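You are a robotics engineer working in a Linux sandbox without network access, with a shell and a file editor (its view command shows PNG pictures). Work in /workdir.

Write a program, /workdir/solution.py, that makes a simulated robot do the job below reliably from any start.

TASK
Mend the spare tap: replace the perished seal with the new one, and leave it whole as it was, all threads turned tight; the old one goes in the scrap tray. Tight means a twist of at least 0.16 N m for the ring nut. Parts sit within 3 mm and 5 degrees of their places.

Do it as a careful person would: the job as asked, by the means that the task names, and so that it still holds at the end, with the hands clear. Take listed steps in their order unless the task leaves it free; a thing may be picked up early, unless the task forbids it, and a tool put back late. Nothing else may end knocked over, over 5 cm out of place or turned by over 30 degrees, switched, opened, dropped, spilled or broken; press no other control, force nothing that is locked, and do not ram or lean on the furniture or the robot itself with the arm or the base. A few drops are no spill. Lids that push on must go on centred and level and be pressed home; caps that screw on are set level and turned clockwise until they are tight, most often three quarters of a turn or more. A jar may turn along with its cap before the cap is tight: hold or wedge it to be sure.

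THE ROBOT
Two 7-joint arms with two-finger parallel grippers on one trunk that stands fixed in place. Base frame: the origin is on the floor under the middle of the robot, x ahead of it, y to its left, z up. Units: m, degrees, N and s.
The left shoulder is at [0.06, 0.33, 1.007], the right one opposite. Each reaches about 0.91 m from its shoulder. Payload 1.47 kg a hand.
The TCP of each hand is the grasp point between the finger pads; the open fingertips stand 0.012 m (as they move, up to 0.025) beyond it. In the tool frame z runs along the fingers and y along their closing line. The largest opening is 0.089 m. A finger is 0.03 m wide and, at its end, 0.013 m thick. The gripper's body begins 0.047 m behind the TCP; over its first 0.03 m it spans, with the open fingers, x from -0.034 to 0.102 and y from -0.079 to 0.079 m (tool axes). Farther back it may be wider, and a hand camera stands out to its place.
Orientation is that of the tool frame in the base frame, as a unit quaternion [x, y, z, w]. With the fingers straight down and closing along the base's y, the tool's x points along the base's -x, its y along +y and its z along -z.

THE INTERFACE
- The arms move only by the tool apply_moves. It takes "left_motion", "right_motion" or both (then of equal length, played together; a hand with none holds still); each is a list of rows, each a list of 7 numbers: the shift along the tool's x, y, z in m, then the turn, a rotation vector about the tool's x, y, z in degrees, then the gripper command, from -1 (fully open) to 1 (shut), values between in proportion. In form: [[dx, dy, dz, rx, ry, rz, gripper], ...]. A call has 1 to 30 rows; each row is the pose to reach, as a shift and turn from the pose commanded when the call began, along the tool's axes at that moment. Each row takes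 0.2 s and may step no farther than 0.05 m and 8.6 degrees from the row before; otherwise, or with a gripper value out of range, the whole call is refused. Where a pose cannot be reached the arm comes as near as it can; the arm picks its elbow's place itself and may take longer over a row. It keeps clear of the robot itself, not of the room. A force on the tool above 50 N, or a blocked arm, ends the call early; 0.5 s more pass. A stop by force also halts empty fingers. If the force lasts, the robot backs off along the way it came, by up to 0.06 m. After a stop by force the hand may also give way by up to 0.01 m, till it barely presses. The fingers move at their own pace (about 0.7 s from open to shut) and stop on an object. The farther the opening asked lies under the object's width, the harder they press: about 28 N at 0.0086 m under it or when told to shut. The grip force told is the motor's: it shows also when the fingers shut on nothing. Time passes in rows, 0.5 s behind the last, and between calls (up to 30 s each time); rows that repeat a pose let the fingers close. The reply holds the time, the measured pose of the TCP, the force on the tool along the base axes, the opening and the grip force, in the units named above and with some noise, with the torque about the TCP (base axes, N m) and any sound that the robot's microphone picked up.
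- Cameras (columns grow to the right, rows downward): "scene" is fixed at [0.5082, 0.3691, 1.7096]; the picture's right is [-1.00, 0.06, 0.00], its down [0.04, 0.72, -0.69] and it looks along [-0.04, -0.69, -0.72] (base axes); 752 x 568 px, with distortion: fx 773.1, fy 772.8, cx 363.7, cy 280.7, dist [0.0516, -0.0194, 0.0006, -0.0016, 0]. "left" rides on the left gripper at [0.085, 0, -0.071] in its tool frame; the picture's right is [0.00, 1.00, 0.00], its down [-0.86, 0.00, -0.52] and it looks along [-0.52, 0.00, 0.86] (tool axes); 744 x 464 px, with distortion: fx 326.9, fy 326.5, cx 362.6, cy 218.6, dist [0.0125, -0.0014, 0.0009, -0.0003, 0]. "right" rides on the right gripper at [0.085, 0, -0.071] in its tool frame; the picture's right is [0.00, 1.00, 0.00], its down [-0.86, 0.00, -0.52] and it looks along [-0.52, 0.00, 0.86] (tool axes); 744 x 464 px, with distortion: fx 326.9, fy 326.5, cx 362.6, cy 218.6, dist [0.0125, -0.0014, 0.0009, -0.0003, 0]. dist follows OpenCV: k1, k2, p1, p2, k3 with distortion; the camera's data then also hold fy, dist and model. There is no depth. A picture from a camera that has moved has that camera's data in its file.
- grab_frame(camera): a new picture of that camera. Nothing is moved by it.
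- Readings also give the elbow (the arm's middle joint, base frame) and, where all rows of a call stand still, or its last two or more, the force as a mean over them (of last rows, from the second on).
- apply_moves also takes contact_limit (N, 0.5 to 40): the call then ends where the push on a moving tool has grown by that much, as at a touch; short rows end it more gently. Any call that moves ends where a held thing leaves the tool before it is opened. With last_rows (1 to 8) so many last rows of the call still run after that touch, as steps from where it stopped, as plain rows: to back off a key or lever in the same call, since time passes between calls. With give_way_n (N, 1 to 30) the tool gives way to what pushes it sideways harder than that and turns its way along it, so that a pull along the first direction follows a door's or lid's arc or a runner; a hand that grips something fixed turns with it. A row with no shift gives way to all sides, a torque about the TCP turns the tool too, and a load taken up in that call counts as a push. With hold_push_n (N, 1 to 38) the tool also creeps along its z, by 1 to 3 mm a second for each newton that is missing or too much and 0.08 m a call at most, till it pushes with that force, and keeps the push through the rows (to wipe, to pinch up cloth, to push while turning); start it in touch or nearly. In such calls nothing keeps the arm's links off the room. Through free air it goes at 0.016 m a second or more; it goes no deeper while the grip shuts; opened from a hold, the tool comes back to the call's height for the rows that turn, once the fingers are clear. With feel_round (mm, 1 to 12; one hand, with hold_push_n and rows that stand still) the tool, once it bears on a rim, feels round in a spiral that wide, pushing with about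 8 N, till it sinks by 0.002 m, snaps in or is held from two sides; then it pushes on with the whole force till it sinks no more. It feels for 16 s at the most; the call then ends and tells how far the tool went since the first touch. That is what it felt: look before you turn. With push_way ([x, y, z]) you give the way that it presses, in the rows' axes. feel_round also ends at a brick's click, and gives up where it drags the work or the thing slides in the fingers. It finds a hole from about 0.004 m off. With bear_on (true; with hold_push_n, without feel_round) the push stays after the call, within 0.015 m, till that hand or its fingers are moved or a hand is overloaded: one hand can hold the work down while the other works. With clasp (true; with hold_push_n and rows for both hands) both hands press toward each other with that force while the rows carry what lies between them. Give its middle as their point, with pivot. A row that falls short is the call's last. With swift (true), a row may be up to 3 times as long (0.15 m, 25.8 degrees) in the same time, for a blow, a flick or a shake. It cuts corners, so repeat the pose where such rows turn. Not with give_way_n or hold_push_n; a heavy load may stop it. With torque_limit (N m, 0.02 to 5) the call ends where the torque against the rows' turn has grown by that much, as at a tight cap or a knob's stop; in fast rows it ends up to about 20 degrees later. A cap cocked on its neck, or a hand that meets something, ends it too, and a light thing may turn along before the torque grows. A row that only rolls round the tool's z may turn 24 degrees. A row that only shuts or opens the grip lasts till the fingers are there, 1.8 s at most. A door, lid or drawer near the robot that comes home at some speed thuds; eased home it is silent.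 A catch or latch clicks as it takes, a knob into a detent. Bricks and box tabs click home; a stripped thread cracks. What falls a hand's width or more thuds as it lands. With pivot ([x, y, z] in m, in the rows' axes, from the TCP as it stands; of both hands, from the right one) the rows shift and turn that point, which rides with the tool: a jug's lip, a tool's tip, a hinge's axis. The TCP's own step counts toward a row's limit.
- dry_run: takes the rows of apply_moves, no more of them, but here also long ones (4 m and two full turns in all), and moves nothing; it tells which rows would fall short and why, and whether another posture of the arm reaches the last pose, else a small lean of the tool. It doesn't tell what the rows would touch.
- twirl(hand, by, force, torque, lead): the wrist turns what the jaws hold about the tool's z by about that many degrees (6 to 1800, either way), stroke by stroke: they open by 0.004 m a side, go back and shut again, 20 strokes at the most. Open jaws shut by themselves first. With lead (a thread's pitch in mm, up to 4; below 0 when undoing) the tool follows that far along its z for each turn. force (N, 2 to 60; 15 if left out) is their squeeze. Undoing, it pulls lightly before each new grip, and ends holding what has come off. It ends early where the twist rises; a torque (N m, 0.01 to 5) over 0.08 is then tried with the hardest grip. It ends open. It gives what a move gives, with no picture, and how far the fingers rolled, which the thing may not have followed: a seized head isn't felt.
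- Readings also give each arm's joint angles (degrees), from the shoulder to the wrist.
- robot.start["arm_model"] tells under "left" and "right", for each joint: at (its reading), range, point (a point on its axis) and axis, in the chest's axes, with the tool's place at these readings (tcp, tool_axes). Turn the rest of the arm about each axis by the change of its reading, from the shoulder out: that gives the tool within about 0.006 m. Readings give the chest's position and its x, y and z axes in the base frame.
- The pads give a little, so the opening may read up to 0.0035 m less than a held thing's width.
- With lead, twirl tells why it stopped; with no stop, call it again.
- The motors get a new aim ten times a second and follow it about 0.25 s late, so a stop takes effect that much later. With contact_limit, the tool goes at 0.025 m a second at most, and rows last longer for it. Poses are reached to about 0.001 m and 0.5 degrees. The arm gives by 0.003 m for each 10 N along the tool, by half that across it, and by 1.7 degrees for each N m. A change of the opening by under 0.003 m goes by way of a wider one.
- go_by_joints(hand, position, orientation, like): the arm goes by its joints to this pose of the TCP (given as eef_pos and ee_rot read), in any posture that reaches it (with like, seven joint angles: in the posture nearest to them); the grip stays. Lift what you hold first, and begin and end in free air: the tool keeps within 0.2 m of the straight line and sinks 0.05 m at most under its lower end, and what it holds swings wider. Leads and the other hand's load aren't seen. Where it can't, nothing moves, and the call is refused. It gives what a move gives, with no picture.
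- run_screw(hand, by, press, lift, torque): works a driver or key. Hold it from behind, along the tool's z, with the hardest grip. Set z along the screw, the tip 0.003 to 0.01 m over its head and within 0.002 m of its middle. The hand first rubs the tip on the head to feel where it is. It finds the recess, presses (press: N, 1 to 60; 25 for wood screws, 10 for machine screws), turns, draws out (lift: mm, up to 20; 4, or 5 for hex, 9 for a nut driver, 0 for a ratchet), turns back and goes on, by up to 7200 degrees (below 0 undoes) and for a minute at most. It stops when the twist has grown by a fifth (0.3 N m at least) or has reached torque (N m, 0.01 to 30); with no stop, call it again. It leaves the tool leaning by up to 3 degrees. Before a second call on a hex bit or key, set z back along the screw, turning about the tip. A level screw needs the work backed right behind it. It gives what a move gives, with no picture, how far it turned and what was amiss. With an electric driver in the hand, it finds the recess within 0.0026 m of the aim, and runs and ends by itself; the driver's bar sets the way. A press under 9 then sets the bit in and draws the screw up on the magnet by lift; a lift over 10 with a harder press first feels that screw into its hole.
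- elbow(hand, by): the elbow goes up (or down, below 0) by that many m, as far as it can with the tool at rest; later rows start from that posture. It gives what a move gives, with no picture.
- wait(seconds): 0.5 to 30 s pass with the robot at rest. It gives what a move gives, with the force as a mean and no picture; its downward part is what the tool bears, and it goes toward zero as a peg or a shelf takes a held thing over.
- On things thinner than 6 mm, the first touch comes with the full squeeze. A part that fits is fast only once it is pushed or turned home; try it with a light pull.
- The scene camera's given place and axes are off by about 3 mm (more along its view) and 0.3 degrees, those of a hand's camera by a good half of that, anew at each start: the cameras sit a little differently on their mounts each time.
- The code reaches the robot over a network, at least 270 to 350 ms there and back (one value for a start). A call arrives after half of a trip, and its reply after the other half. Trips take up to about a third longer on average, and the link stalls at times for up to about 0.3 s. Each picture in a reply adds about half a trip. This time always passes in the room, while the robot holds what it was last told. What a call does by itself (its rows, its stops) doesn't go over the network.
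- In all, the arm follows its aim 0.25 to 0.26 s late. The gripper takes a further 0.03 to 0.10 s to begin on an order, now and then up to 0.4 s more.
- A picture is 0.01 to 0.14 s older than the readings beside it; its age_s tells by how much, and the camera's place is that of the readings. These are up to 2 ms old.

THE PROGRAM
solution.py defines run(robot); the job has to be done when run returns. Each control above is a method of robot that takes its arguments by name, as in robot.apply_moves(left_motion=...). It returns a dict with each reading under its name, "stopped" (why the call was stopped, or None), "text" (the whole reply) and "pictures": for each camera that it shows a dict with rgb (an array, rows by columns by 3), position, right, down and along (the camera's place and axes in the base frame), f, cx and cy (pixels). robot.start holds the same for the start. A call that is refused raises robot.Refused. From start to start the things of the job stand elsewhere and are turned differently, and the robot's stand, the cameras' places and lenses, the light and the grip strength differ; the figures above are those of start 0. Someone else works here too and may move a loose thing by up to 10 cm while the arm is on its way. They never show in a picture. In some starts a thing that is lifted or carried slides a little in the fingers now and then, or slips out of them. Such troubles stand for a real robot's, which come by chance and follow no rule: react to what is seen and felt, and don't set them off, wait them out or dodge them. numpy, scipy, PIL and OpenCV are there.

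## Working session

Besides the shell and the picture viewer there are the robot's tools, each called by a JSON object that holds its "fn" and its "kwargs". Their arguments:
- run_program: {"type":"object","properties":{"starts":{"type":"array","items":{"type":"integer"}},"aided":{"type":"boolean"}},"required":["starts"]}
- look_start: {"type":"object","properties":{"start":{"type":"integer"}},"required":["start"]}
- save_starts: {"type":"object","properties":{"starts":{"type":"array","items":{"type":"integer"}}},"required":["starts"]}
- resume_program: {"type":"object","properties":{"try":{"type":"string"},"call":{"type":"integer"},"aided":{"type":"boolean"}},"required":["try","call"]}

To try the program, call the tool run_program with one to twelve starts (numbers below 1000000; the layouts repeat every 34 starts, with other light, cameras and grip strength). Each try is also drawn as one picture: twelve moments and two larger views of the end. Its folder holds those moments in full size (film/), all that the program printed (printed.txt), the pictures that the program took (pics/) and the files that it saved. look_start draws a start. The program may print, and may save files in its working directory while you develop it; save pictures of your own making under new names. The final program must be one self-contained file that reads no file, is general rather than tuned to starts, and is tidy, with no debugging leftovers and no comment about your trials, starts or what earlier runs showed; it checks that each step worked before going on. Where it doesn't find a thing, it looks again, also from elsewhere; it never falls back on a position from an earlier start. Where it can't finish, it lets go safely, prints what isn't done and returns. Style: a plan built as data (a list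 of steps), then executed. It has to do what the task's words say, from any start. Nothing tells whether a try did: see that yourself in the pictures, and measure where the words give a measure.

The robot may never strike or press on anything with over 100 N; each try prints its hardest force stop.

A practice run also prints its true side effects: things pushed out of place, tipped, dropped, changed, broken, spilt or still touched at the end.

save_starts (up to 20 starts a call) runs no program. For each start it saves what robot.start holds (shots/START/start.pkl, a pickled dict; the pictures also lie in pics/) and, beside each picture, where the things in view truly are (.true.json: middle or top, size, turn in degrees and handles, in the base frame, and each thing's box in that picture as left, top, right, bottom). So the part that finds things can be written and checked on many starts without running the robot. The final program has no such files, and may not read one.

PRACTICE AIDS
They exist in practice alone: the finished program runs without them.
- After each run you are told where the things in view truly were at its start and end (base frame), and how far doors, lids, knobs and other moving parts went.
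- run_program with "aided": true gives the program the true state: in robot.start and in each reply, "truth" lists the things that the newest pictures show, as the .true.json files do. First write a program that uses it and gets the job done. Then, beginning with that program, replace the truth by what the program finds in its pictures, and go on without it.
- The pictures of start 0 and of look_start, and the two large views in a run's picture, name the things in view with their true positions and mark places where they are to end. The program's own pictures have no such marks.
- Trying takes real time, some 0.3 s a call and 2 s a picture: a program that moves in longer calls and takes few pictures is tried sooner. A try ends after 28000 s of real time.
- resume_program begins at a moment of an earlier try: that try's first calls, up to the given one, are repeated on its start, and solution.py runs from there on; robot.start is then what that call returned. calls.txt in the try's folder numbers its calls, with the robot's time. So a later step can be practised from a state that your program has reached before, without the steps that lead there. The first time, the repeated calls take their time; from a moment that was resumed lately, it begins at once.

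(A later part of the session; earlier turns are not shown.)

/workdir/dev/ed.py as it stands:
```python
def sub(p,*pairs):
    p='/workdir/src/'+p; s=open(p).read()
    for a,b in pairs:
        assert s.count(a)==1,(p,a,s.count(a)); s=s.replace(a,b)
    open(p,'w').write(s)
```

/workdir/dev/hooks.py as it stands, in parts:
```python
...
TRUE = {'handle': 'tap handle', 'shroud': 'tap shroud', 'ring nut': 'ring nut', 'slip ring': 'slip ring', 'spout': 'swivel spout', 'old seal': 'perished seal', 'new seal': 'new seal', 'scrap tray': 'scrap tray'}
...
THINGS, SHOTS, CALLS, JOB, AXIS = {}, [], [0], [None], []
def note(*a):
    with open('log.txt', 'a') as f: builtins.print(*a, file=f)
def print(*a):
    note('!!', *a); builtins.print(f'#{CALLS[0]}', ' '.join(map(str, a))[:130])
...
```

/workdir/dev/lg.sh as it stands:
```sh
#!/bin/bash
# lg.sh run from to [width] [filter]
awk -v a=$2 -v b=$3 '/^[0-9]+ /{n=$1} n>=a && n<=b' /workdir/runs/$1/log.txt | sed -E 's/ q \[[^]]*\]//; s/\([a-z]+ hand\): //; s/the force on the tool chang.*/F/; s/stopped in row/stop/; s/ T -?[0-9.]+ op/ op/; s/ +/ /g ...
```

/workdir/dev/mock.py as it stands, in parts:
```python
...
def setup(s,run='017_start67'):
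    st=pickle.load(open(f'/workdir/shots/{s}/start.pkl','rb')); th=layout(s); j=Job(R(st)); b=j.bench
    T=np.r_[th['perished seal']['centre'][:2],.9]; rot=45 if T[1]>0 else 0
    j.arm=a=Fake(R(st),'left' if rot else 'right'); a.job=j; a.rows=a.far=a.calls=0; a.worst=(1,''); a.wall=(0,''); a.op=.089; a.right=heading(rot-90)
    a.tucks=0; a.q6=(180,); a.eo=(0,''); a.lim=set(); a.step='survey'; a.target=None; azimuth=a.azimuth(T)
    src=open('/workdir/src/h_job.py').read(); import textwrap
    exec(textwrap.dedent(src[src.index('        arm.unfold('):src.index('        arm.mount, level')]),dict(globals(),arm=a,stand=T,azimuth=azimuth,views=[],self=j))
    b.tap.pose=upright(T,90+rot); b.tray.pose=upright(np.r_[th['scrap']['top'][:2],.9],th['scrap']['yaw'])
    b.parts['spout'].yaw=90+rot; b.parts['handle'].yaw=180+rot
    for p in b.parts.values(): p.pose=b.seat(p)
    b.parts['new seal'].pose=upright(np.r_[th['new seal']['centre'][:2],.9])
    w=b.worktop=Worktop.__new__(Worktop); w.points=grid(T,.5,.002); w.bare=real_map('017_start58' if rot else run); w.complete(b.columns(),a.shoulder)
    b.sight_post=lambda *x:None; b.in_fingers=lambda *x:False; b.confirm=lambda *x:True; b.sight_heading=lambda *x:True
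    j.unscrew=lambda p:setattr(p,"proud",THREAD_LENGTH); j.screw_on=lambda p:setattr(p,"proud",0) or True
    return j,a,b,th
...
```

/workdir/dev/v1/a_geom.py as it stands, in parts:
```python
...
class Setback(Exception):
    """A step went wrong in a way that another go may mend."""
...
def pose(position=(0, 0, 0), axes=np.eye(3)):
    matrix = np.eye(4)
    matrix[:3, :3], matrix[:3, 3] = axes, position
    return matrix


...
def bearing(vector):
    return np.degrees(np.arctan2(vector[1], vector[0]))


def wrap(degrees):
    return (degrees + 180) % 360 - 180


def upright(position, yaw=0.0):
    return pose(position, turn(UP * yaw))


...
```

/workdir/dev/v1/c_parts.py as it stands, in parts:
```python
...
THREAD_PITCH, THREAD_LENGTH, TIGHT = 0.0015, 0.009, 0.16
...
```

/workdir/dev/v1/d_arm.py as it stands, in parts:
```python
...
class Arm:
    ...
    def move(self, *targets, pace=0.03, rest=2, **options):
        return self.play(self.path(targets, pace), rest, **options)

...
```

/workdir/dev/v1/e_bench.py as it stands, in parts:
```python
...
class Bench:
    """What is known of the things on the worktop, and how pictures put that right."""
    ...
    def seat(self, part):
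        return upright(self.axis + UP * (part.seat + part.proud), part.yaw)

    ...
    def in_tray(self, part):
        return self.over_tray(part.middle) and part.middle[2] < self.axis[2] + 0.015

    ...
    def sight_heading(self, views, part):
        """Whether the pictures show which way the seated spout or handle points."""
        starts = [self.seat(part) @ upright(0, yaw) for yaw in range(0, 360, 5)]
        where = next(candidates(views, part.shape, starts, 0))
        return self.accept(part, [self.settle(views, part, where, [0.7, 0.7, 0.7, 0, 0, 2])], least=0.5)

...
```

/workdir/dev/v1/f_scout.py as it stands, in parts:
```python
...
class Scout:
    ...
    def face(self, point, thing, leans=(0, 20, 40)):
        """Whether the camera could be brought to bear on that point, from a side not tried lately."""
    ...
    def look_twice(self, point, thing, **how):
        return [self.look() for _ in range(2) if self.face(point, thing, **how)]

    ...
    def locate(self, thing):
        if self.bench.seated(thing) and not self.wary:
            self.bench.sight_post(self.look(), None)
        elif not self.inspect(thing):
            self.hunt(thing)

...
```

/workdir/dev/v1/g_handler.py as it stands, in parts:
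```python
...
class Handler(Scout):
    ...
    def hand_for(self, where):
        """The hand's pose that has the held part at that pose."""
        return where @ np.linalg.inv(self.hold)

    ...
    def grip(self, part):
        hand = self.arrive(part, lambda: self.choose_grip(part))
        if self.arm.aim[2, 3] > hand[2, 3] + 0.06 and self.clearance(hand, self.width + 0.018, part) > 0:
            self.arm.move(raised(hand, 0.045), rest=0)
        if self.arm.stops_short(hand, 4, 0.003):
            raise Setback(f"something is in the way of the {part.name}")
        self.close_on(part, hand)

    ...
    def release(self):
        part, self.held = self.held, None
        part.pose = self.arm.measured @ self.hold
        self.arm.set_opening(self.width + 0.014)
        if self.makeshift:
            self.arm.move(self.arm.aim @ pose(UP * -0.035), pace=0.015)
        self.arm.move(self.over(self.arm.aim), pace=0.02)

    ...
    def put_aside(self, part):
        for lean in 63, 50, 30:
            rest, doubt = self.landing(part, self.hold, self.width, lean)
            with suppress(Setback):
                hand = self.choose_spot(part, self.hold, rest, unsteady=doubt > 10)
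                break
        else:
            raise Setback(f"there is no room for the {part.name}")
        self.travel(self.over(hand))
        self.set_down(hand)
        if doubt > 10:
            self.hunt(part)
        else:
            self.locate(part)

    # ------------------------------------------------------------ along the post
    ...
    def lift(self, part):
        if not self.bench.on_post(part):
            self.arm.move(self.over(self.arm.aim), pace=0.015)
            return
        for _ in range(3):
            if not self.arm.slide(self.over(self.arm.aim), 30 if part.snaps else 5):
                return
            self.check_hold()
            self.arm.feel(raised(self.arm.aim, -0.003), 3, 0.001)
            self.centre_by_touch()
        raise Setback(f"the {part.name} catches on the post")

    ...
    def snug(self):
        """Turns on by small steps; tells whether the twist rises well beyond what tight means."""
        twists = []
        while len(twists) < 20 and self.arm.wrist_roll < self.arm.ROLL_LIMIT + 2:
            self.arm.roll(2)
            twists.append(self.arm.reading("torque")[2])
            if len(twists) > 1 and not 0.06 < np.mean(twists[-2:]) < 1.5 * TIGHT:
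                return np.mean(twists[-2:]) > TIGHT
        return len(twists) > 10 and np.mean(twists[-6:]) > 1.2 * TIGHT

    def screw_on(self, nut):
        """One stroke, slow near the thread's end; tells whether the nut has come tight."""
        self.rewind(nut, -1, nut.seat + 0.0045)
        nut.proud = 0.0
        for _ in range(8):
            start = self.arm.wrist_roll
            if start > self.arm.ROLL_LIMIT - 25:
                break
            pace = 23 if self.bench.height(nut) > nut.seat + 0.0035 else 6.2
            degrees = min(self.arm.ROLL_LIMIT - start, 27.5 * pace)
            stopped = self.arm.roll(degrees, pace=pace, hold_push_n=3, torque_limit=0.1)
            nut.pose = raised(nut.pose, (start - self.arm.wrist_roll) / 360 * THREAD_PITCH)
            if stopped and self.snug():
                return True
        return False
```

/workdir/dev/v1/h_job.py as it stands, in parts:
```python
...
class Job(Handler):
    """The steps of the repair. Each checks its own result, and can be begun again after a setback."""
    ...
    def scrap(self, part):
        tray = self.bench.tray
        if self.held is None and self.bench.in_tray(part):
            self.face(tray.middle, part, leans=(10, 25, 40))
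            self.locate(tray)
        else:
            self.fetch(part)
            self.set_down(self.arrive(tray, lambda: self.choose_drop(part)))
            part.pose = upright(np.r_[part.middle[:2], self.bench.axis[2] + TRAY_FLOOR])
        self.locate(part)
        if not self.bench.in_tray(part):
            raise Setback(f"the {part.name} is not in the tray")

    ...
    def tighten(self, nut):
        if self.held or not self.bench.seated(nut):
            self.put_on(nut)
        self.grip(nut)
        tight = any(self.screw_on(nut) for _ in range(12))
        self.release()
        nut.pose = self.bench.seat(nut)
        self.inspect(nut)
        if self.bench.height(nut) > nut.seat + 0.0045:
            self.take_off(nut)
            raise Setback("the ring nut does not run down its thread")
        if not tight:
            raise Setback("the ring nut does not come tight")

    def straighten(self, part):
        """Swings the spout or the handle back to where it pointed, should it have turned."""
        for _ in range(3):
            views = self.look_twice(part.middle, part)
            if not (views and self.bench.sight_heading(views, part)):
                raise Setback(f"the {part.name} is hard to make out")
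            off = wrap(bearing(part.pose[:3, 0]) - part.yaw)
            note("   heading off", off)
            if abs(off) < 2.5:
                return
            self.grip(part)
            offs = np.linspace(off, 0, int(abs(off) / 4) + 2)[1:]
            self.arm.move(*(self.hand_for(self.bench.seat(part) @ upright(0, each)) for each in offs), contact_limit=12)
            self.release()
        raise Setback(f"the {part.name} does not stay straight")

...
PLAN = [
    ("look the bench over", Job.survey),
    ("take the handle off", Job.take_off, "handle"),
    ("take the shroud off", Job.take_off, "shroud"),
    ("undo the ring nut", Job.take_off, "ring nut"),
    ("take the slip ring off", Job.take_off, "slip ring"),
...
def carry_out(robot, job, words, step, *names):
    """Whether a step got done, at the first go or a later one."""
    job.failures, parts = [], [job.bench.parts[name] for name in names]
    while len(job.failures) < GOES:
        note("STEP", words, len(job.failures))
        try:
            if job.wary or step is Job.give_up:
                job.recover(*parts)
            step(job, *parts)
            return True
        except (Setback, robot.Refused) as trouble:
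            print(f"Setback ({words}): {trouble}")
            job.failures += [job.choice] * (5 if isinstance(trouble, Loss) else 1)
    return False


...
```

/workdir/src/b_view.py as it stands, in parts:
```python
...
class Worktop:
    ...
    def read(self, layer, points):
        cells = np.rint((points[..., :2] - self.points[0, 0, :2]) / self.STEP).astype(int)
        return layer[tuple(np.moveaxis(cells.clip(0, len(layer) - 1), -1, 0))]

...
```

```bash
cd /workdir; for r in $(ls runs | grep -E '^04[03]_' | grep -v '226\|236\|237'); do echo "== $r"; awk '/STEP /{s=$2" "$3" "$4" "$5} /sight spout|hold spout/{ if (s ~ /look|take the spout|put the spout/) print substr(s,1,12) $0}' runs/$r/log.txt | cut -c1-150; done | head -120
```

```text
== 040_start223
look the ben   sight spout [ 0.4897 -0.0594  0.9677] t0 y90.6 [0.36 0.88 0.61 0.69] err [-1.   0.1  0.7] T1
take the spo   sight spout [ 0.4897 -0.0584  1.0747] t0 y90.8 [0.52 0.92 0.88 0.89] err [-1.2  0.  -0.2] T1
take the spo   hold spout [-0.7  0.7 -0.2] [-0.   0.  -0.2] False
take the spo   sight spout [0.5638 0.0463 0.9031] t7 y178.4 [0.58 0.84 1.   0.91] err [-0.1  1.3  0.5] T7
put the spou   sight spout [0.5638 0.0459 0.9028] t7 y178.3 [0.6  0.84 1.   0.93] err [-0.1  0.9  0.1] T7
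put the spou   sight spout [0.5634 0.0464 0.9974] t7 y178.5 [0.46 0.9  0.9  0.82] err [-0.6  0.2 -0.6] T8
put the spou   hold spout [-0.  -0.4  0.6] [-0.   0.  -0.1] False
put the spou   sight spout [ 0.4353 -0.0601  1.0754] t0 y91.4 [0.51 0.91 0.9  0.87] err [-1.3  0.4 -0.7] T2
put the spou   hold spout [-0.  -0.3  0.7] [ 0.   0.  -0.5] False
put the spou   sight spout [ 0.4897 -0.0594  0.9673] t0 y91.1 [0.51 0.81 0.8  0.84] err [-2.6  0.1  0.3] T1
== 040_start224
look the ben   sight spout [ 0.5395 -0.0597  0.9686] t0 y91.1 [0.4  0.93 0.6  0.74] err [-1.8 -0.2  1.6] T1
take the spo   sight spout [ 0.5392 -0.0599  1.0761] t0 y91.5 [0.54 0.92 0.9  0.9 ] err [-0.4  0.5  1.3] T1
take the spo   hold spout [-0.7  0.7 -0.2] [-0.   0.  -0.3] False
take the spo   sight spout [0.5989 0.0441 0.9041] t7 y178.7 [0.57 0.88 1.   0.93] err [0.  0.7 1.4] T7
put the spou   sight spout [0.5988 0.0442 0.9039] t7 y178.3 [0.56 0.91 1.   0.92] err [-0.1  1.2  1.1] T7
put the spou   sight spout [0.5993 0.0431 0.9972] t7 y178.5 [0.53 0.93 0.9  0.91] err [-0.5 -1.   0.7] T7
put the spou   hold spout [-0.3  1.1  0.7] [-0.  -0.  -0.1] False
put the spou   sight spout [ 0.4854 -0.0614  1.0769] t0 y91.0 [0.52 0.93 0.91 0.89] err [-0.8  0.2  0.7] T1
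put the spou   hold spout [-0.2  1.   0.8] [ 0.  -0.   0.2] False
put the spou   sight spout [ 0.5396 -0.0596  0.9692] t0 y92.8 [0.51 0.92 0.81 0.88] err [-1.5 -0.2  3.2] T2
== 040_start225
look the ben   sight spout [ 0.54   -0.0599  0.9669] t0 y91.4 [0.44 0.89 0.61 0.77] err [-1.5 -0.4 -0.1] T1
take the spo   sight spout [ 0.539  -0.059   1.0746] t0 y91.0 [0.56 0.92 0.9  0.93] err [-1.1  0.4  0.7] T1
take the spo   hold spout [-0.6  0.8 -0.8] [-0.   0.   0.4] False
take the spo   sight spout [0.599  0.0479 0.9027] t7 y179.5 [0.64 0.84 1.   0.98] err [-0.   1.4 -0.1] T7
put the spou   sight spout [0.599  0.0478 0.9027] t7 y179.5 [0.64 0.85 1.   0.98] err [-0.   1.4 -0.1] T7
put the spou   sight spout [0.5999 0.0471 0.9959] t7 y179.2 [0.54 0.92 0.91 0.9 ] err [-0.2 -0.1 -0.2] T8
put the spou   hold spout [-0.1 -0.1  0.7] [0.  0.  0.2] False
put the spou   sight spout [ 0.4852 -0.0617  1.0746] t0 y91.7 [0.53 0.91 0.92 0.9 ] err [ 0.2  0.7 -0.3] T1
put the spou   hold spout [-0.1 -0.1  0.2] [0.  0.  0.2] False
put the spou   sight spout [ 0.5394 -0.0595  0.9679] t0 y92.4 [0.56 0.86 0.82 0.9 ] err [-2.2 -0.   0.9] T1
== 040_start227
look the ben   sight spout [ 0.49   -0.1094  0.9674] t0 y91.3 [0.37 0.79 0.61 0.68] err [-1.4  0.1  0.4] T1
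take the spo   sight spout [ 0.4906 -0.1091  1.0753] t0 y91.4 [0.53 0.84 0.91 0.86] err [-0.7  1.3  0.4] T1
take the spo   hold spout [-0.6  0.5  0.1] [-0.  -0.  -0.1] False
take the spo   sight spout [0.5786 0.0126 0.9025] t7 y178.8 [0.59 0.61 1.   0.83] err [-1.3  1.2 -0.1] T7
put the spou   sight spout [0.5785 0.0128 0.9023] t7 y178.9 [0.54 0.47 1.   0.73] err [-1.3  1.2 -0.3] T7
put the spou   sight spout [0.5782 0.0132 0.9794] t6 y178.9 [0.5  0.72 0.91 0.79] err [-0.6  0.6  0.1] T7
put the spou   hold spout [ 0.3 -0.6  0.2] [-0.  -0.  -0.1] False
put the spou   sight spout [ 0.4356 -0.1111  1.0744] t0 y92.6 [0.51 0.88 0.9  0.86] err [-1.3  0.4 -0.8] T2
put the spou   hold spout [ 0.4 -0.6  0.3] [ 0.  -0.  -1.2] False
put the spou   sight spout [ 0.4896 -0.109   0.9678] t0 y91.4 [0.51 0.8  0.83 0.83] err [-2.   0.4  0.8] T1
== 040_start229
look the ben   sight spout [ 0.4397 -0.1598  0.9687] t0 y91.3 [0.37 0.88 0.59 0.68] err [-1.8 -0.3  1.7] T1
take the spo   sight spout [ 0.4381 -0.1592  1.0779] t0 y91.9 [0.55 0.91 0.9  0.91] err [-0.9  0.2  2.1] T1
take the spo   hold spout [-0.3  0.1  0.2] [-0.   0.  -0.6] False
take the spo   sight spout [0.5059 0.0036 0.9038] t7 y-149.5 [0.6  0.81 1.   0.92] err [ 0.2 -1.5  1.1] T7
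put the spou   sight spout [0.5059 0.0037 0.9037] t7 y-149.5 [0.62 0.78 1.   0.94] err [ 0.2 -1.3  0.9] T7
put the spou   sight spout [0.5052 0.0014 0.9808] t7 y-150.1 [0.48 0.94 0.91 0.86] err [-0.8 -0.1  1. ] T7
put the spou   hold spout [0.  0.7 0.2] [ 0.  -0.   0.4] False
put the spou   sight spout [ 0.3841 -0.1626  1.0763] t0 y91.8 [0.51 0.92 0.9  0.88] err [-0.8  0.8  1.3] T2
put the spou   hold spout [0.2 0.8 0.4] [ 0.   0.  -0.1] False
put the spou   sight spout [ 0.4395 -0.1591  0.97  ] t0 y91.0 [0.51 0.83 0.82 0.84] err [-1.7  0.4  4. ] T2
== 040_start230
look the ben   sight spout [ 0.4396 -0.0601  0.9699] t0 y91.1 [0.4  0.89 0.6  0.73] err [-1.7 -0.6  2.9] T1
take the spo   sight spout [ 0.4387 -0.0606  1.0756] t0 y91.1 [0.52 0.91 0.91 0.89] err [-0.5 -0.2 -0.2] T1
take the spo   hold spout [0.2 0.4 2.4] [-0. -0.  0.] False
take the spo   sight spout [0.5121 0.076  0.9045] t7 y178.6 [0.56 0.85 1.   0.9 ] err [-0.8  1.6  1.8] T7
put the spou   sight spout [0.5118 0.0759 0.9045] t7 y178.4 [0.54 0.84 1.   0.87] err [-1.1  1.6  1.8] T7
put the spou   sight spout [0.5115 0.0756 0.9806] t7 y178.5 [0.52 0.91 0.91 0.89] err [-0.3 -0.6  1.2] T7
put the spou   hold spout [-0.1  0.   0.6] [ 0. -0. -0.] False
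put the spou   sight spout [ 0.386  -0.0615  1.0762] t0 y92.0 [0.57 0.92 0.9  0.94] err [-1.1 -0.1  2.2] T1
put the spou   hold spout [-0.   0.1  0.5] [ 0.  -0.  -0.7] False
put the spou   sight spout [ 0.4393 -0.0595  0.9691] t0 y91.4 [0.52 0.9  0.82 0.88] err [-2.3 -0.   2.1] T1
== 040_start231
look the ben   sight spout [ 0.5391 -0.0593  0.9681] t0 y90.4 [0.38 0.92 0.61 0.73] err [-1.3  0.2  1.1] T1
take the spo   sight spout [ 0.5386 -0.0592  1.0748] t0 y90.4 [0.53 0.92 0.92 0.9 ] err [-0.9  0.3  0.9] T1
take the spo   hold spout [-0.8  0.4 -0. ] [ 0.  0. -0.] False
take the spo   sight spout [0.5991 0.0464 0.9033] t7 y178.8 [0.6  0.84 1.   0.94] err [0.2 0.7 0.6] T7
put the spou   sight spout [0.599  0.0468 0.9034] t7 y178.7 [0.61 0.86 1.   0.95] err [0.1 1.2 0.6] T7
put the spou   sight spout [0.5988 0.0462 0.9989] t7 y178.4 [0.52 0.92 0.92 0.89] err [-0.  -0.   0.4] T7
put the spou   hold spout [ 0.7 -0.1  1.1] [-0.   0.   0.3] False
put the spou   sight spout [ 0.4865 -0.0597  1.0744] t0 y91.1 [0.52 0.92 0.92 0.88] err [-0.8 -0.3  0.5] T1
put the spou   hold spout [ 0.7 -0.1  1. ] [ 0.   0.  -0.4] False
put the spou   sight spout [ 0.5402 -0.0596  0.9679] t0 y93.5 [0.53 1.   0.84 0.93] err [-1.7  0.8  0.9] T2
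== 040_start232
look the ben   sight spout [ 0.4894 -0.1097  0.9674] t0 y90.3 [0.37 0.92 0.6  0.7 ] err [-0.9 -0.2  0.4] T1
take the spo   sight spout [ 0.4894 -0.1075  1.0756] t0 y90.7 [0.5  0.93 0.91 0.87] err [-0.4  0.9  0.8] T1
take the spo   hold spout [-0.6  0.5  0.5] [ 0.   0.  -0.5] False
take the spo   sight spout [ 0.6113 -0.2435  0.9028] t7 y89.1 [0.55 0.86 1.   0.9 ] err [ 1.5  0.5 -0.1] T7
put the spou   sight spout [ 0.6113 -0.2435  0.9027] t7 y91.2 [0.54 0.87 1.   0.89] err [-1.   0.5 -0.3] T7
put the spou   sight spout [ 0.6103 -0.244   0.9794] t7 y91.9 [0.51 0.91 0.9  0.88] err [-1.8 -0.  -0.5] T7
put the spou   hold spout [0.3 0.7 0.4] [-0.  -0.  -0.8] False
put the spou   sight spout [ 0.4359 -0.1098  1.0764] t0 y89.2 [0.53 0.92 0.91 0.9 ] err [-0.3  0.7 -0.6] T1
put the spou   hold spout [0.3 0.7 0.5] [0.  0.  0.1] False
put the spou   sight spout [ 0.4896 -0.1098  0.9672] t0 y93.5 [0.49 1.   0.82 0.89] err [-2.2  0.6  0.2] T1
== 040_start233
look the ben   sight spout [ 0.5898 -0.1096  0.9664] t0 y90.7 [0.42 0.87 0.61 0.75] err [-1.  -0.1 -0.6] T1
take the spo   sight spout [ 0.5894 -0.1093  1.0741] t0 y91.0 [0.57 0.91 0.89 0.94] err [-0.6  0.2 -0.8] T1
take the spo   hold spout [-0.5  0.6 -0.2] [-0.  -0.  -0.3] False
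take the spo   sight spout [0.6634 0.0091 0.9019] t7 y-179.4 [0.55 0.85 1.   0.89] err [-0.5 -1.6 -0.8] T7
put the spou   sight spout [0.6636 0.0092 0.9019] t7 y-179.5 [0.63 0.81 1.   0.95] err [-0.3 -1.5 -0.8] T7
put the spou   sight spout [0.6639 0.0076 0.9938] t7 y179.2 [0.54 0.89 0.9  0.9 ] err [-0.   0.4 -0.7] T7
put the spou   hold spout [0.3 0.9 0.4] [-0.   0.   1.3] False
put the spou   sight spout [ 0.5345 -0.11    1.0731] t0 y92.3 [0.53 0.92 0.89 0.9 ] err [-1.   0.3 -0.6] T1
put the spou   hold spout [0.4 1.  0.7] [ 0.  -0.  -0.1] False
put the spou   sight spout [ 0.5889 -0.1095  0.9667] t0 y92.6 [0.51 0.86 0.81 0.86] err [-2.  -0.1  0.7] T2
== 043_start251
look the ben   sight spout [ 0.4891 -0.1094  0.9686] t0 y90.4 [0.38 0.91 0.6  0.72] err [-1.3  0.1  1.6] T1
take the spo   sight spout [ 0.4903 -0.1098  1.0732] t0 y90.0 [0.49 0.91 0.92 0.85] err [-0.6  0.7 -0.8] T1
take the spo   hold spout [0.1 0.7 2.1] [0.  0.  0.1] False
take the spo   sight spout [0.5632 0.012  0.904 ] t7 y178.6 [0.63 0.84 1.   0.97] err [-0.8  1.6  1. ] T7
put the spou   sight spout [0.5631 0.0121 0.9037] t7 y178.6 [0.59 0.88 1.   0.94] err [-0.9  1.6  0.8] T7
put the spou   sight spout [0.5643 0.0128 0.979 ] t7 y178.4 [0.5  0.92 0.92 0.86] err [-0.6  0.5  0.3] T7
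put the spou   hold spout [0.3 0.1 0.8] [-0.  -0.   0.3] False
put the spou   sight spout [ 0.4344 -0.1099  1.077 ] t0 y90.7 [0.51 0.91 0.92 0.87] err [0.5 0.8 0.6] T1
put the spou   hold spout [0.4 0.  0.7] [0.  0.  0.3] False
put the spou   sight spout [ 0.4893 -0.1094  0.9681] t0 y91.3 [0.5  0.96 0.83 0.88] err [-1.1  0.1  2.1] T2
== 043_start252
look the ben   sight spout [ 0.4889 -0.2094  0.9672] t0 y90.6 [0.41 0.83 0.61 0.72] err [-1.7  0.1  0.2] T1
take the spo   sight spout [ 0.4892 -0.2114  1.0716] t0 y90.3 [0.48 0.79 0.93 0.8 ] err [-0.1  0.1 -2.4] T3
take the spo   hold spout [0.9 0.4 2.2] [ 0.  -0.   0.3] False
take the spo   sight spout [ 0.6384 -0.23    0.9025] t7 y-91.4 [0.51 0.74 1.   0.8 ] err [-1.1  0.1 -0.2] T7
put the spou   sight spout [ 0.6388 -0.2302  0.9026] t7 y-91.7 [0.55 0.75 1.   0.85] err [-1.2 -0.1 -0. ] T7
put the spou   sight spout [ 0.6405 -0.2323  0.9745] t2 y-92.8 [0.55 0.71 0.88 0.84] err [-1.1 -0.6  1.7] T3
put the spou   hold spout [-2.4  0.6  4.4] [-1.1 -5.1  1. ] False
put the spou   sight spout [ 0.4341 -0.212   1.0744] t0 y91.8 [0.55 0.87 0.9  0.9 ] err [-0.9 -0.3  1. ] T1
put the spou   hold spout [-2.   0.5  4.6] [-0.7 -4.6 -0.2] False
```

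```bash
cd /workdir; python3 - <<'E'
exec(open('/workdir/dev/ed.py').read())
sub('h_job.py',
("""            self.face(tray.middle, part, leans=(10, 25, 40))
            self.locate(tray)
        else:""","""            self.face(tray.middle, part, leans=(10, 25, 40))
        else:"""),
("""        self.locate(part)
        if not self.bench.in_tray(part):""","""        self.locate(tray)
        self.locate(part)
        if not self.bench.in_tray(part):"""),
("""        tight = any(self.screw_on(nut) for _ in range(12))
""","""        twist = next(filter(None, (self.screw_on(nut) for _ in range(12))), None)
"""),
("""        if not tight:
            raise Setback("the ring nut does not come tight")
""","""        if twist is None:
            raise Setback("the ring nut does not come tight")
        print(f"The ring nut is tight at {twist:.2f} N m.")
"""),
("""        for _ in range(3):
            views = self.look_twice(part.middle, part)""","""        for tolerance in 1.5, 2, 2.5, 3:
            views = self.look_twice(part.middle, part)"""),
("if abs(off) < 2.5:","if abs(off) < tolerance:"),
("""        except (Setback, robot.Refused) as trouble:
""","""        except (Setback, robot.Refused, ValueError, IndexError) as trouble:     # the last two from a useless picture
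"""))
sub('g_handler.py',
('''        """Turns on by small steps; tells whether the twist rises well beyond what tight means."""''',
 '''        """Turns on by small steps; gives the twist if that rises well beyond what tight means."""'''),
("""            if len(twists) > 1 and not 0.06 < np.mean(twists[-2:]) < 1.5 * TIGHT:
                return np.mean(twists[-2:]) > TIGHT
        return len(twists) > 10 and np.mean(twists[-6:]) > 1.2 * TIGHT
""","""            twist = np.mean(twists[-2:])
            if len(twists) > 1 and not 0.06 < twist < 1.5 * TIGHT:
                return twist if twist > TIGHT else None
        return np.mean(twists[-6:]) if len(twists) > 10 and np.mean(twists[-6:]) > 1.2 * TIGHT else None
"""),
('''tells whether the nut has come tight."""''','''gives the twist if the nut has come tight."""'''),
("""            if stopped and self.snug():
                return True
        return False""","""            twist = self.snug() if stopped else None
            if twist:
                return twist
        return None"""))
E
cat > dev/force_straight.py <<'E'


# ---- dev: always correct the spout once or twice
_sh, _N = Bench.sight_heading, [0]
import inspect as _inspect
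_src = '''
def straighten(self, part):
    for tolerance in ((0, 0, 2.5, 3) if part.name == 'spout' else (1.5, 2, 2.5, 3)):
        views = self.look_twice(part.middle, part)
        if not (views and self.bench.sight_heading(views, part)):
            raise Setback(f"the {part.name} is hard to make out")
        off = wrap(bearing(part.pose[:3, 0]) - part.yaw)
        note("   heading off", off, THINGS.get(TRUE[part.name]))
        if abs(off) < tolerance:
            return
        self.grip(part)
        offs = np.linspace(off, 0, int(abs(off) / 4) + 2)[1:]
        self.arm.move(*(self.hand_for(self.bench.seat(part) @ upright(0, each)) for each in offs), contact_limit=12)
        self.release()
    raise Setback(f"the {part.name} does not stay straight")
'''
exec(_src)
PLAN[:] = [(w, straighten if s is Job.straighten else s, *r) for w, s, *r in PLAN]
E
./build.sh dev/hooks.py dev/force_straight.py
cat > /tmp/mon.sh <<'E'
while true; do ps -eo rss,cmd --sort=-rss | head -8 | awk '{printf "%d ",$1/1024}'; echo; sleep 3; done > /tmp/mon.txt
E
(setsid nohup timeout 2400 bash /tmp/mon.sh >/dev/null 2>&1 &)
```

```text
1874 solution.py
```

{"fn": "run_program", "kwargs": {"starts": [315,374,381,398], "aided": true}}

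```text
start 315: the program ran to its end; ended at 892 s after 349 calls; force stops 0; side effects: none; picture: runs/046_start315/film.png
truly, at the start (base frame, m): new seal middle [0.44, -0.263, 0.904], turned 137.0 degrees; swivel spout middle [0.54, -0.096, 1.0], turned -90.0 degrees; slip ring middle [0.54, -0.159, 1.014], turned -90.0 degrees; tap shroud middle [0.54, -0.16, 1.036], turned -90.0 degrees; tap handle middle [0.506, -0.16, 1.07], turned -90.0 degrees; perished seal middle [0.54, -0.16, 0.964], turned -90.0 degrees; scrap top [0.567, -0.345, 0.904], turned -65.0 degrees
truly, at the end (base frame, m): new seal middle [0.539, -0.16, 0.964], turned 136.0 degrees; swivel spout middle [0.539, -0.096, 1.0], turned -89.0 degrees; slip ring middle [0.54, -0.16, 1.014], turned -89.0 degrees; tap shroud middle [0.54, -0.16, 1.036], turned 120.0 degrees; tap handle middle [0.506, -0.16, 1.07], turned -90.0 degrees; perished seal middle [0.563, -0.346, 0.908], turned -43.0 degrees; scrap top [0.567, -0.345, 0.904], turned -65.0 degrees; scrap tray middle [0.567, -0.345, 0.911], turned -65.0 degrees
truly, parts that move: kettle switch turns from 0 (shut) to 14 (open) degrees: 0 at the start, 0 to 0 on the way, 0 at the end; kettle lid turns from 0 (shut) to 82 (open) degrees: -0 at the start, -0 to -0 on the way, -0 at the end; kitchen scale tare button slides from 0 (shut) to 2 (open) mm: -0 at the start, -0 to -0 on the way, -0 at the end; middle cupboard drawer slides from 0 (shut) to 473 (open) mm: 0 at the start, 0 to 0 on the way, 0 at the end; right pan cupboard door turns from 0 (shut) to 108 (open) degrees: 0 at the start, 0 to 0 on the way, 0 at the end
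#266 The ring nut is tight at 0.24 N m.
#349 The tap is mended.

start 374: the program ran to its end; ended at 931 s after 352 calls; force stops 0; side effects: none; picture: runs/046_start374/film.png
truly, at the start (base frame, m): new seal middle [0.378, -0.393, 0.904], turned 166.0 degrees; swivel spout middle [0.49, -0.096, 1.0], turned -90.0 degrees; slip ring middle [0.49, -0.159, 1.014], turned -90.0 degrees; tap shroud middle [0.49, -0.16, 1.036], turned -90.0 degrees; tap handle middle [0.456, -0.16, 1.07], turned -90.0 degrees; perished seal middle [0.49, -0.16, 0.964], turned -90.0 degrees; scrap top [0.522, -0.323, 0.904], turned -118.0 degrees
truly, at the end (base frame, m): new seal middle [0.49, -0.16, 0.964], turned -166.0 degrees; swivel spout middle [0.49, -0.096, 1.0], turned -90.0 degrees; slip ring middle [0.49, -0.16, 1.014], turned -60.0 degrees; tap shroud middle [0.49, -0.16, 1.036], turned -15.0 degrees; tap handle middle [0.456, -0.16, 1.07], turned -89.0 degrees; perished seal middle [0.52, -0.322, 0.908], turned -87.0 degrees; scrap top [0.522, -0.323, 0.904], turned -118.0 degrees; scrap tray middle [0.522, -0.323, 0.911], turned -118.0 degrees
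truly, parts that move: kettle lid turns from 0 (shut) to 82 (open) degrees: -0 at the start, -0 to -0 on the way, -0 at the end; kettle switch turns from 0 (shut) to 14 (open) degrees: 0 at the start, 0 to 0 on the way, 0 at the end; kitchen scale tare button slides from 0 (shut) to 2 (open) mm: -0 at the start, -0 to -0 on the way, -0 at the end; middle cupboard drawer slides from 0 (shut) to 473 (open) mm: 0 at the start, 0 to 0 on the way, 0 at the end; right pan cupboard door turns from 0 (shut) to 108 (open) degrees: 0 at the start, 0 to 0 on the way, 0 at the end
#273 The ring nut is tight at 0.28 N m.
#352 The tap is mended.

start 381: the program ran to its end; ended at 1045 s after 388 calls; force stops 0; side effects: none; picture: runs/046_start381/film.png
truly, at the start (base frame, m): new seal middle [0.448, -0.327, 0.904], turned 164.0 degrees; swivel spout middle [0.59, -0.046, 1.0], turned -90.0 degrees; slip ring middle [0.59, -0.109, 1.014], turned -90.0 degrees; tap shroud middle [0.59, -0.11, 1.036], turned -90.0 degrees; tap handle middle [0.556, -0.11, 1.07], turned -90.0 degrees; perished seal middle [0.59, -0.11, 0.964], turned -90.0 degrees; scrap top [0.591, -0.3, 0.904], turned -49.0 degrees
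truly, at the end (base frame, m): new seal middle [0.59, -0.11, 0.964], turned 156.0 degrees; swivel spout middle [0.588, -0.046, 1.0], turned -89.0 degrees; slip ring middle [0.59, -0.11, 1.014], turned 153.0 degrees; tap shroud middle [0.59, -0.11, 1.036], turned -108.0 degrees; tap handle middle [0.556, -0.111, 1.07], turned -89.0 degrees; perished seal middle [0.587, -0.306, 0.908], turned -13.0 degrees; scrap top [0.591, -0.3, 0.904], turned -49.0 degrees; scrap tray middle [0.591, -0.3, 0.911], turned -49.0 degrees
truly, parts that move: kettle switch turns from 0 (shut) to 14 (open) degrees: 0 at the start, 0 to 0 on the way, 0 at the end; kettle lid turns from 0 (shut) to 82 (open) degrees: -0 at the start, -0 to -0 on the way, -0 at the end; kitchen scale tare button slides from 0 (shut) to 2 (open) mm: -0 at the start, -0 to -0 on the way, -0 at the end; left pan cupboard door turns from 0 (shut) to 108 (open) degrees: 0 at the start, 0 to 0 on the way, 0 at the end; right pan cupboard door turns from 0 (shut) to 108 (open) degrees: 0 at the start, 0 to 0 on the way, 0 at the end
#172 Setback (put the spout back): stopped in row 9 (right hand): the held thing left the tool; the commanded pose is now the measured 
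#188 Setback (put the spout back): stopped in row 8 (right hand): the held thing left the tool; the commanded pose is now the measured 
#219 Setback (put the slip ring back): the fingers missed the slip ring
#310 The ring nut is tight at 0.26 N m.
#388 The tap is mended.

start 398: the program ran to its end; ended at 917 s after 344 calls; force stops 0; side effects: none; picture: runs/046_start398/film.png
truly, at the start (base frame, m): new seal middle [0.581, 0.156, 0.904], turned 8.0 degrees; swivel spout middle [0.485, 0.349, 1.0], turned -45.0 degrees; slip ring middle [0.53, 0.305, 1.014], turned -45.0 degrees; tap shroud middle [0.53, 0.304, 1.036], turned -45.0 degrees; tap handle middle [0.506, 0.28, 1.07], turned -45.0 degrees; perished seal middle [0.53, 0.304, 0.964], turned -45.0 degrees; scrap top [0.704, 0.201, 0.904], turned -27.0 degrees
truly, at the end (base frame, m): new seal middle [0.531, 0.304, 0.964], turned -69.0 degrees; swivel spout middle [0.486, 0.349, 1.0], turned -45.0 degrees; slip ring middle [0.53, 0.304, 1.014], turned 16.0 degrees; tap shroud middle [0.53, 0.304, 1.036], turned -75.0 degrees; tap handle middle [0.506, 0.28, 1.07], turned -45.0 degrees; perished seal middle [0.703, 0.2, 0.908], turned -122.0 degrees; scrap top [0.704, 0.201, 0.904], turned -27.0 degrees
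truly, parts that move: kettle lid turns from 0 (shut) to 82 (open) degrees: -0 at the start, -0 to -0 on the way, -0 at the end; kettle switch turns from 0 (shut) to 14 (open) degrees: 0 at the start, 0 to 0 on the way, 0 at the end; kitchen scale tare button slides from 0 (shut) to 2 (open) mm: -0 at the start, -0 to -0 on the way, -0 at the end; middle cupboard drawer slides from 0 (shut) to 473 (open) mm: 0 at the start, 0 to 0 on the way, 0 at the end; left pan cupboard door turns from 0 (shut) to 108 (open) degrees: 0 at the start, 0 to 0 on the way, 0 at the end; right pan cupboard door turns from 0 (shut) to 108 (open) degrees: 0 at the start, 0 to 0 on the way, 0 at the end
#267 The ring nut is tight at 0.24 N m.
#344 The tap is mended.
```

```bash
cd /workdir; pkill -f mon.sh; awk '{for(i=1;i<=NF;i++) if($i>m[i]) m[i]=$i} END{for(i=1;i<=8;i++) printf "%d ",m[i]; print ""}' /tmp/mon.txt; for r in 046_start315 046_start374 046_start381 046_start398; do echo "== $r"; grep "heading off" runs/$r/log.txt | sed -E "s/.*heading off ([-0-9.]{4}).*'centre': (\[[^]]*\]).*'turn[a-z_]*': ([-0-9.]+).*/\1 \2 \3/" | cut -c1-200; done; dev/lg.sh 046_start381 160 200 190
```

```text
== 046_start315
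   heading off -1.1561825560954162 {'name': 'swivel spout', 'centre': [0.541, -0.097, 1.0], 'size': [0.176, 0.049, 0.066], 'yaw': -91.0, 'tilt': 1, 'foot_top_z': [0.966, 1.034]}
   heading off 0.5319293753873069 {'name': 'swivel spout', 'centre': [0.539, -0.097, 1.0], 'size': [0.176, 0.049, 0.066], 'yaw': -89.0, 'tilt': 1, 'foot_top_z': [0.966, 1.034]}
   heading off -0.14874316963948786 {'name': 'swivel spout', 'centre': [0.539, -0.096, 1.0], 'size': [0.176, 0.049, 0.066], 'yaw': -89.0, 'tilt': 1, 'foot_top_z': [0.966, 1.034]}
   heading off 0.3139057929079172 {'name': 'tap handle', 'centre': [0.506, -0.16, 1.07], 'size': [0.038, 0.106, 0.033], 'yaw': -90.0, 'tilt': 0, 'foot_top_z': [1.053, 1.086]}
== 046_start374
   heading off -1.5152792584255792 {'name': 'swivel spout', 'centre': [0.492, -0.096, 1.0], 'size': [0.176, 0.049, 0.066], 'yaw': -92.0, 'tilt': 1, 'foot_top_z': [0.966, 1.034]}
   heading off 1.068647809147933 {'name': 'swivel spout', 'centre': [0.489, -0.096, 1.0], 'size': [0.176, 0.049, 0.066], 'yaw': -89.0, 'tilt': 1, 'foot_top_z': [0.966, 1.034]}
   heading off 0.8003705071841694 {'name': 'swivel spout', 'centre': [0.49, -0.096, 1.0], 'size': [0.176, 0.049, 0.066], 'yaw': -90.0, 'tilt': 1, 'foot_top_z': [0.966, 1.034]}
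   heading off 0.6179330484753223 {'name': 'tap handle', 'centre': [0.456, -0.16, 1.07], 'size': [0.038, 0.106, 0.033], 'yaw': -89.0, 'tilt': 0, 'foot_top_z': [1.053, 1.086]}
== 046_start381
   heading off -0.09775919959093926 {'name': 'swivel spout', 'centre': [0.59, -0.046, 1.001], 'size': [0.176, 0.049, 0.066], 'yaw': -90.0, 'tilt': 0, 'foot_top_z': [0.967, 1.034]}
   heading off 1.4696920375048421 {'name': 'swivel spout', 'centre': [0.588, -0.046, 1.0], 'size': [0.176, 0.049, 0.066], 'yaw': -89.0, 'tilt': 1, 'foot_top_z': [0.966, 1.034]}
   heading off 1.4029522040349889 {'name': 'swivel spout', 'centre': [0.588, -0.046, 1.0], 'size': [0.176, 0.049, 0.066], 'yaw': -89.0, 'tilt': 1, 'foot_top_z': [0.966, 1.034]}
   heading off 0.6349636943663199 {'name': 'tap handle', 'centre': [0.556, -0.111, 1.07], 'size': [0.038, 0.106, 0.033], 'yaw': -89.0, 'tilt': 0, 'foot_top_z': [1.053, 1.086]}
== 046_start398
   heading off 0.11716392733197267 {'name': 'swivel spout', 'centre': [0.486, 0.35, 1.0], 'size': [0.176, 0.049, 0.066], 'yaw': -46.0, 'tilt': 1, 'foot_top_z': [0.966, 1.034]}
   heading off 1.2606677397682233 {'name': 'swivel spout', 'centre': [0.484, 0.349, 1.0], 'size': [0.176, 0.049, 0.066], 'yaw': -44.0, 'tilt': 1, 'foot_top_z': [0.966, 1.034]}
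   heading off 0.7525317052741798 {'name': 'swivel spout', 'centre': [0.486, 0.349, 1.0], 'size': [0.176, 0.049, 0.066], 'yaw': -45.0, 'tilt': 1, 'foot_top_z': [0.966, 1.034]}
   heading off -0.14724352059258194 {'name': 'tap handle', 'centre': [0.506, 0.28, 1.07], 'size': [0.038, 0.106, 0.033], 'yaw': -45.0, 'tilt': 0, 'foot_top_z': [1.053, 1.086]}
160 2 hfp [0.5899 -0.1112 1.0214] y-4 l2 F [0.3 0.4 2.7] op 0.0477 the right tool went since the first touch: [-0.0011, -0.0013, 0.0001]
161 4 c [0.5897 -0.1111 1.0214] y-4 l2 F [3.1 2.3 0.2] op 0.0477 stop 2 F
 aim [-0.2 0.1 -6.3]
162 1 [0.5878 -0.1113 1.0213] y-4 l2 F [0.9 0.3 0.4] op 0.0618
163 6 [0.5885 -0.1108 1.0987] y-4 l2 F [-0.2 -0. 0.3] op 0.0618
164 p29 sight new seal [0.5909 -0.11 0.9601] t0 y0.0 [0.68 0.86 0.67 1.02] err [0.9 0. 0.1] T0
STEP put the spout back 0
165 3 [0.5885 -0.1108 1.1017] y-4 l2 F [0.1 -0.2 -0.1] op 0.0389
166 9 [0.6007 -0.0037 1.0367] y-1 l6 F [0.2 0.3 -0.4] op 0.0389
167 p30 sight spout [0.6635 -0.0036 0.9034] t7 y178.8 [0.64 0.86 1. 0.99] err [-0.4 0.8 0.8] T7
168 4 [0.6027 -0.0028 1.0369] y-1 l6 F [0.2 0.2 0.2] op 0.0389
169 2 [0.6031 -0.0027 0.9865] y-1 l7 F [-0.1 -0.2 1.6] op 0.0389
170 14 c [0.6038 -0.0035 0.94] y-1 l6 F [-0.2 0.2 -0.] op 0.0389
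171 1 [0.6037 -0.0034 0.9401] y-1 l6 F [0.2 -0. 0.3] op 0.0213
172 9 [0.6036 -0.0021 1.0369] y-1 l6 F [-0.3 -0. 0.2] op 0.0 stop 9 the held thing left the tool; the comma
!! Setback (put the spout back): stop 9 the held thing left the tool; the commanded pose is now the measured one
STEP put the spout back 1
173 1 [0.6036 -0.0022 1.037] y-1 l6 F [-0.1 0.1 -0.1] op 0.0345
174 5 [0.6042 -0.0019 1.0863] y-1 l6 F [-0.4 -0.2 0.2] op 0.0345
175 p31 sight spout None
176 12 [0.5104 -0.0576 1.0903] y30 l40 F [-0. 0.1 -0.1] op 0.0345
177 p32
178 10 [0.5797 -0.0454 1.1044] y60 l20 F [0.2 -0.1 -0.3] op 0.0345
179 p33 sight spout [0.6501 -0.0052 0.903] t7 y-177.3 [0.62 0.95 1. 1.] err [0.2 -1.3 0.2] T7
180 13 [0.5911 -0.0102 1.0369] y3 l7 F [0.1 -0.2 -0.1] op 0.0389
181 p34 sight spout [0.65 -0.0056 0.9033] t7 y-179.6 [0.59 0.89 1. 0.94] err [0. 0.9 0.5] T7
182 4 [0.5905 -0.007 1.036] y0 l7 F [0.1 0.2 0.2] op 0.0389
183 2 [0.5909 -0.0058 0.9852] y0 l7 F [-0.1 -0.2 0.8] op 0.0389
184 14 c [0.5895 -0.006 0.9405] y0 l7 F [0. 0.4 -0.] op 0.0389
185 1 [0.5895 -0.006 0.9407] y0 l7 F [-0.4 -0.1 -0.] op 0.0208
186 9 [0.5904 -0.0052 1.0366] y0 l7 F [-0.1 -0.1 -2.1] op 0.0208
187 p35 sight spout [0.6511 -0.0054 0.999] t7 y-179.9 [0.56 0.92 0.93 0.92] err [0.1 -0.5 0.2] T7
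 hold spout [0.1 0.6 0.2] [0. 0. 0.4] False
188 19 [0.5746 -0.0205 1.1069] y-24 l5 F [-0.4 0. 0.1] op 0.0004 heard: thud stop 8 the held thing left the tool; the comma
!! Setback (put the spout back): stop 8 the held thing left the tool; the commanded pose is now the measured one
STEP put the spout back 2
189 1 [0.5749 -0.0203 1.1057] y-24 l5 F [0. -0. -0.2] op 0.0348
190 5 [0.5746 -0.0213 1.1546] y-24 l5 F [0.3 -0.2 0.3] op 0.0348
191 p36 sight spout None
192 0 hpol [0.5749 -0.0211 1.1565] y-24 l5 F [-0.2 0.1 -0.1] op 0.0348
193 0 hpol [0.5747 -0.0215 1.1559] y-24 l5 F [-0.1 0.9 0.4] op 0.0348
194 15 [0.482 -0.0761 1.1503] y30 l40 F [-0. -0.1 0.3] op 0.0348
195 p37
196 6 [0.5324 -0.0461 1.1617] y30 l20 F [0.2 -0.2 0.1] op 0.0348
197 p38 sight spout [0.64 -0.0101 0.9032] t7 y177.9 [0.62 0.95 1. 1.] err [0.1 -1.6 0.4] T7
198 11 [0.5803 -0.0072 1.0344] y-2 l7 F [-0.1 -0.2 -0.3] op 0.0388
199 p39 sight spout [0.6397 -0.0106 0.9035] t7 y175.6 [0.6 0.95 1. 0.98] err [-0.1 0.6 0.7] T7
200 4 [0.58 -0.0057 1.0344] y-5 l7 F [-0.4 0. 0.1] op 0.0388awk: fatal: cannot open file `/tmp/mon.txt' for reading: No such file or directory
```

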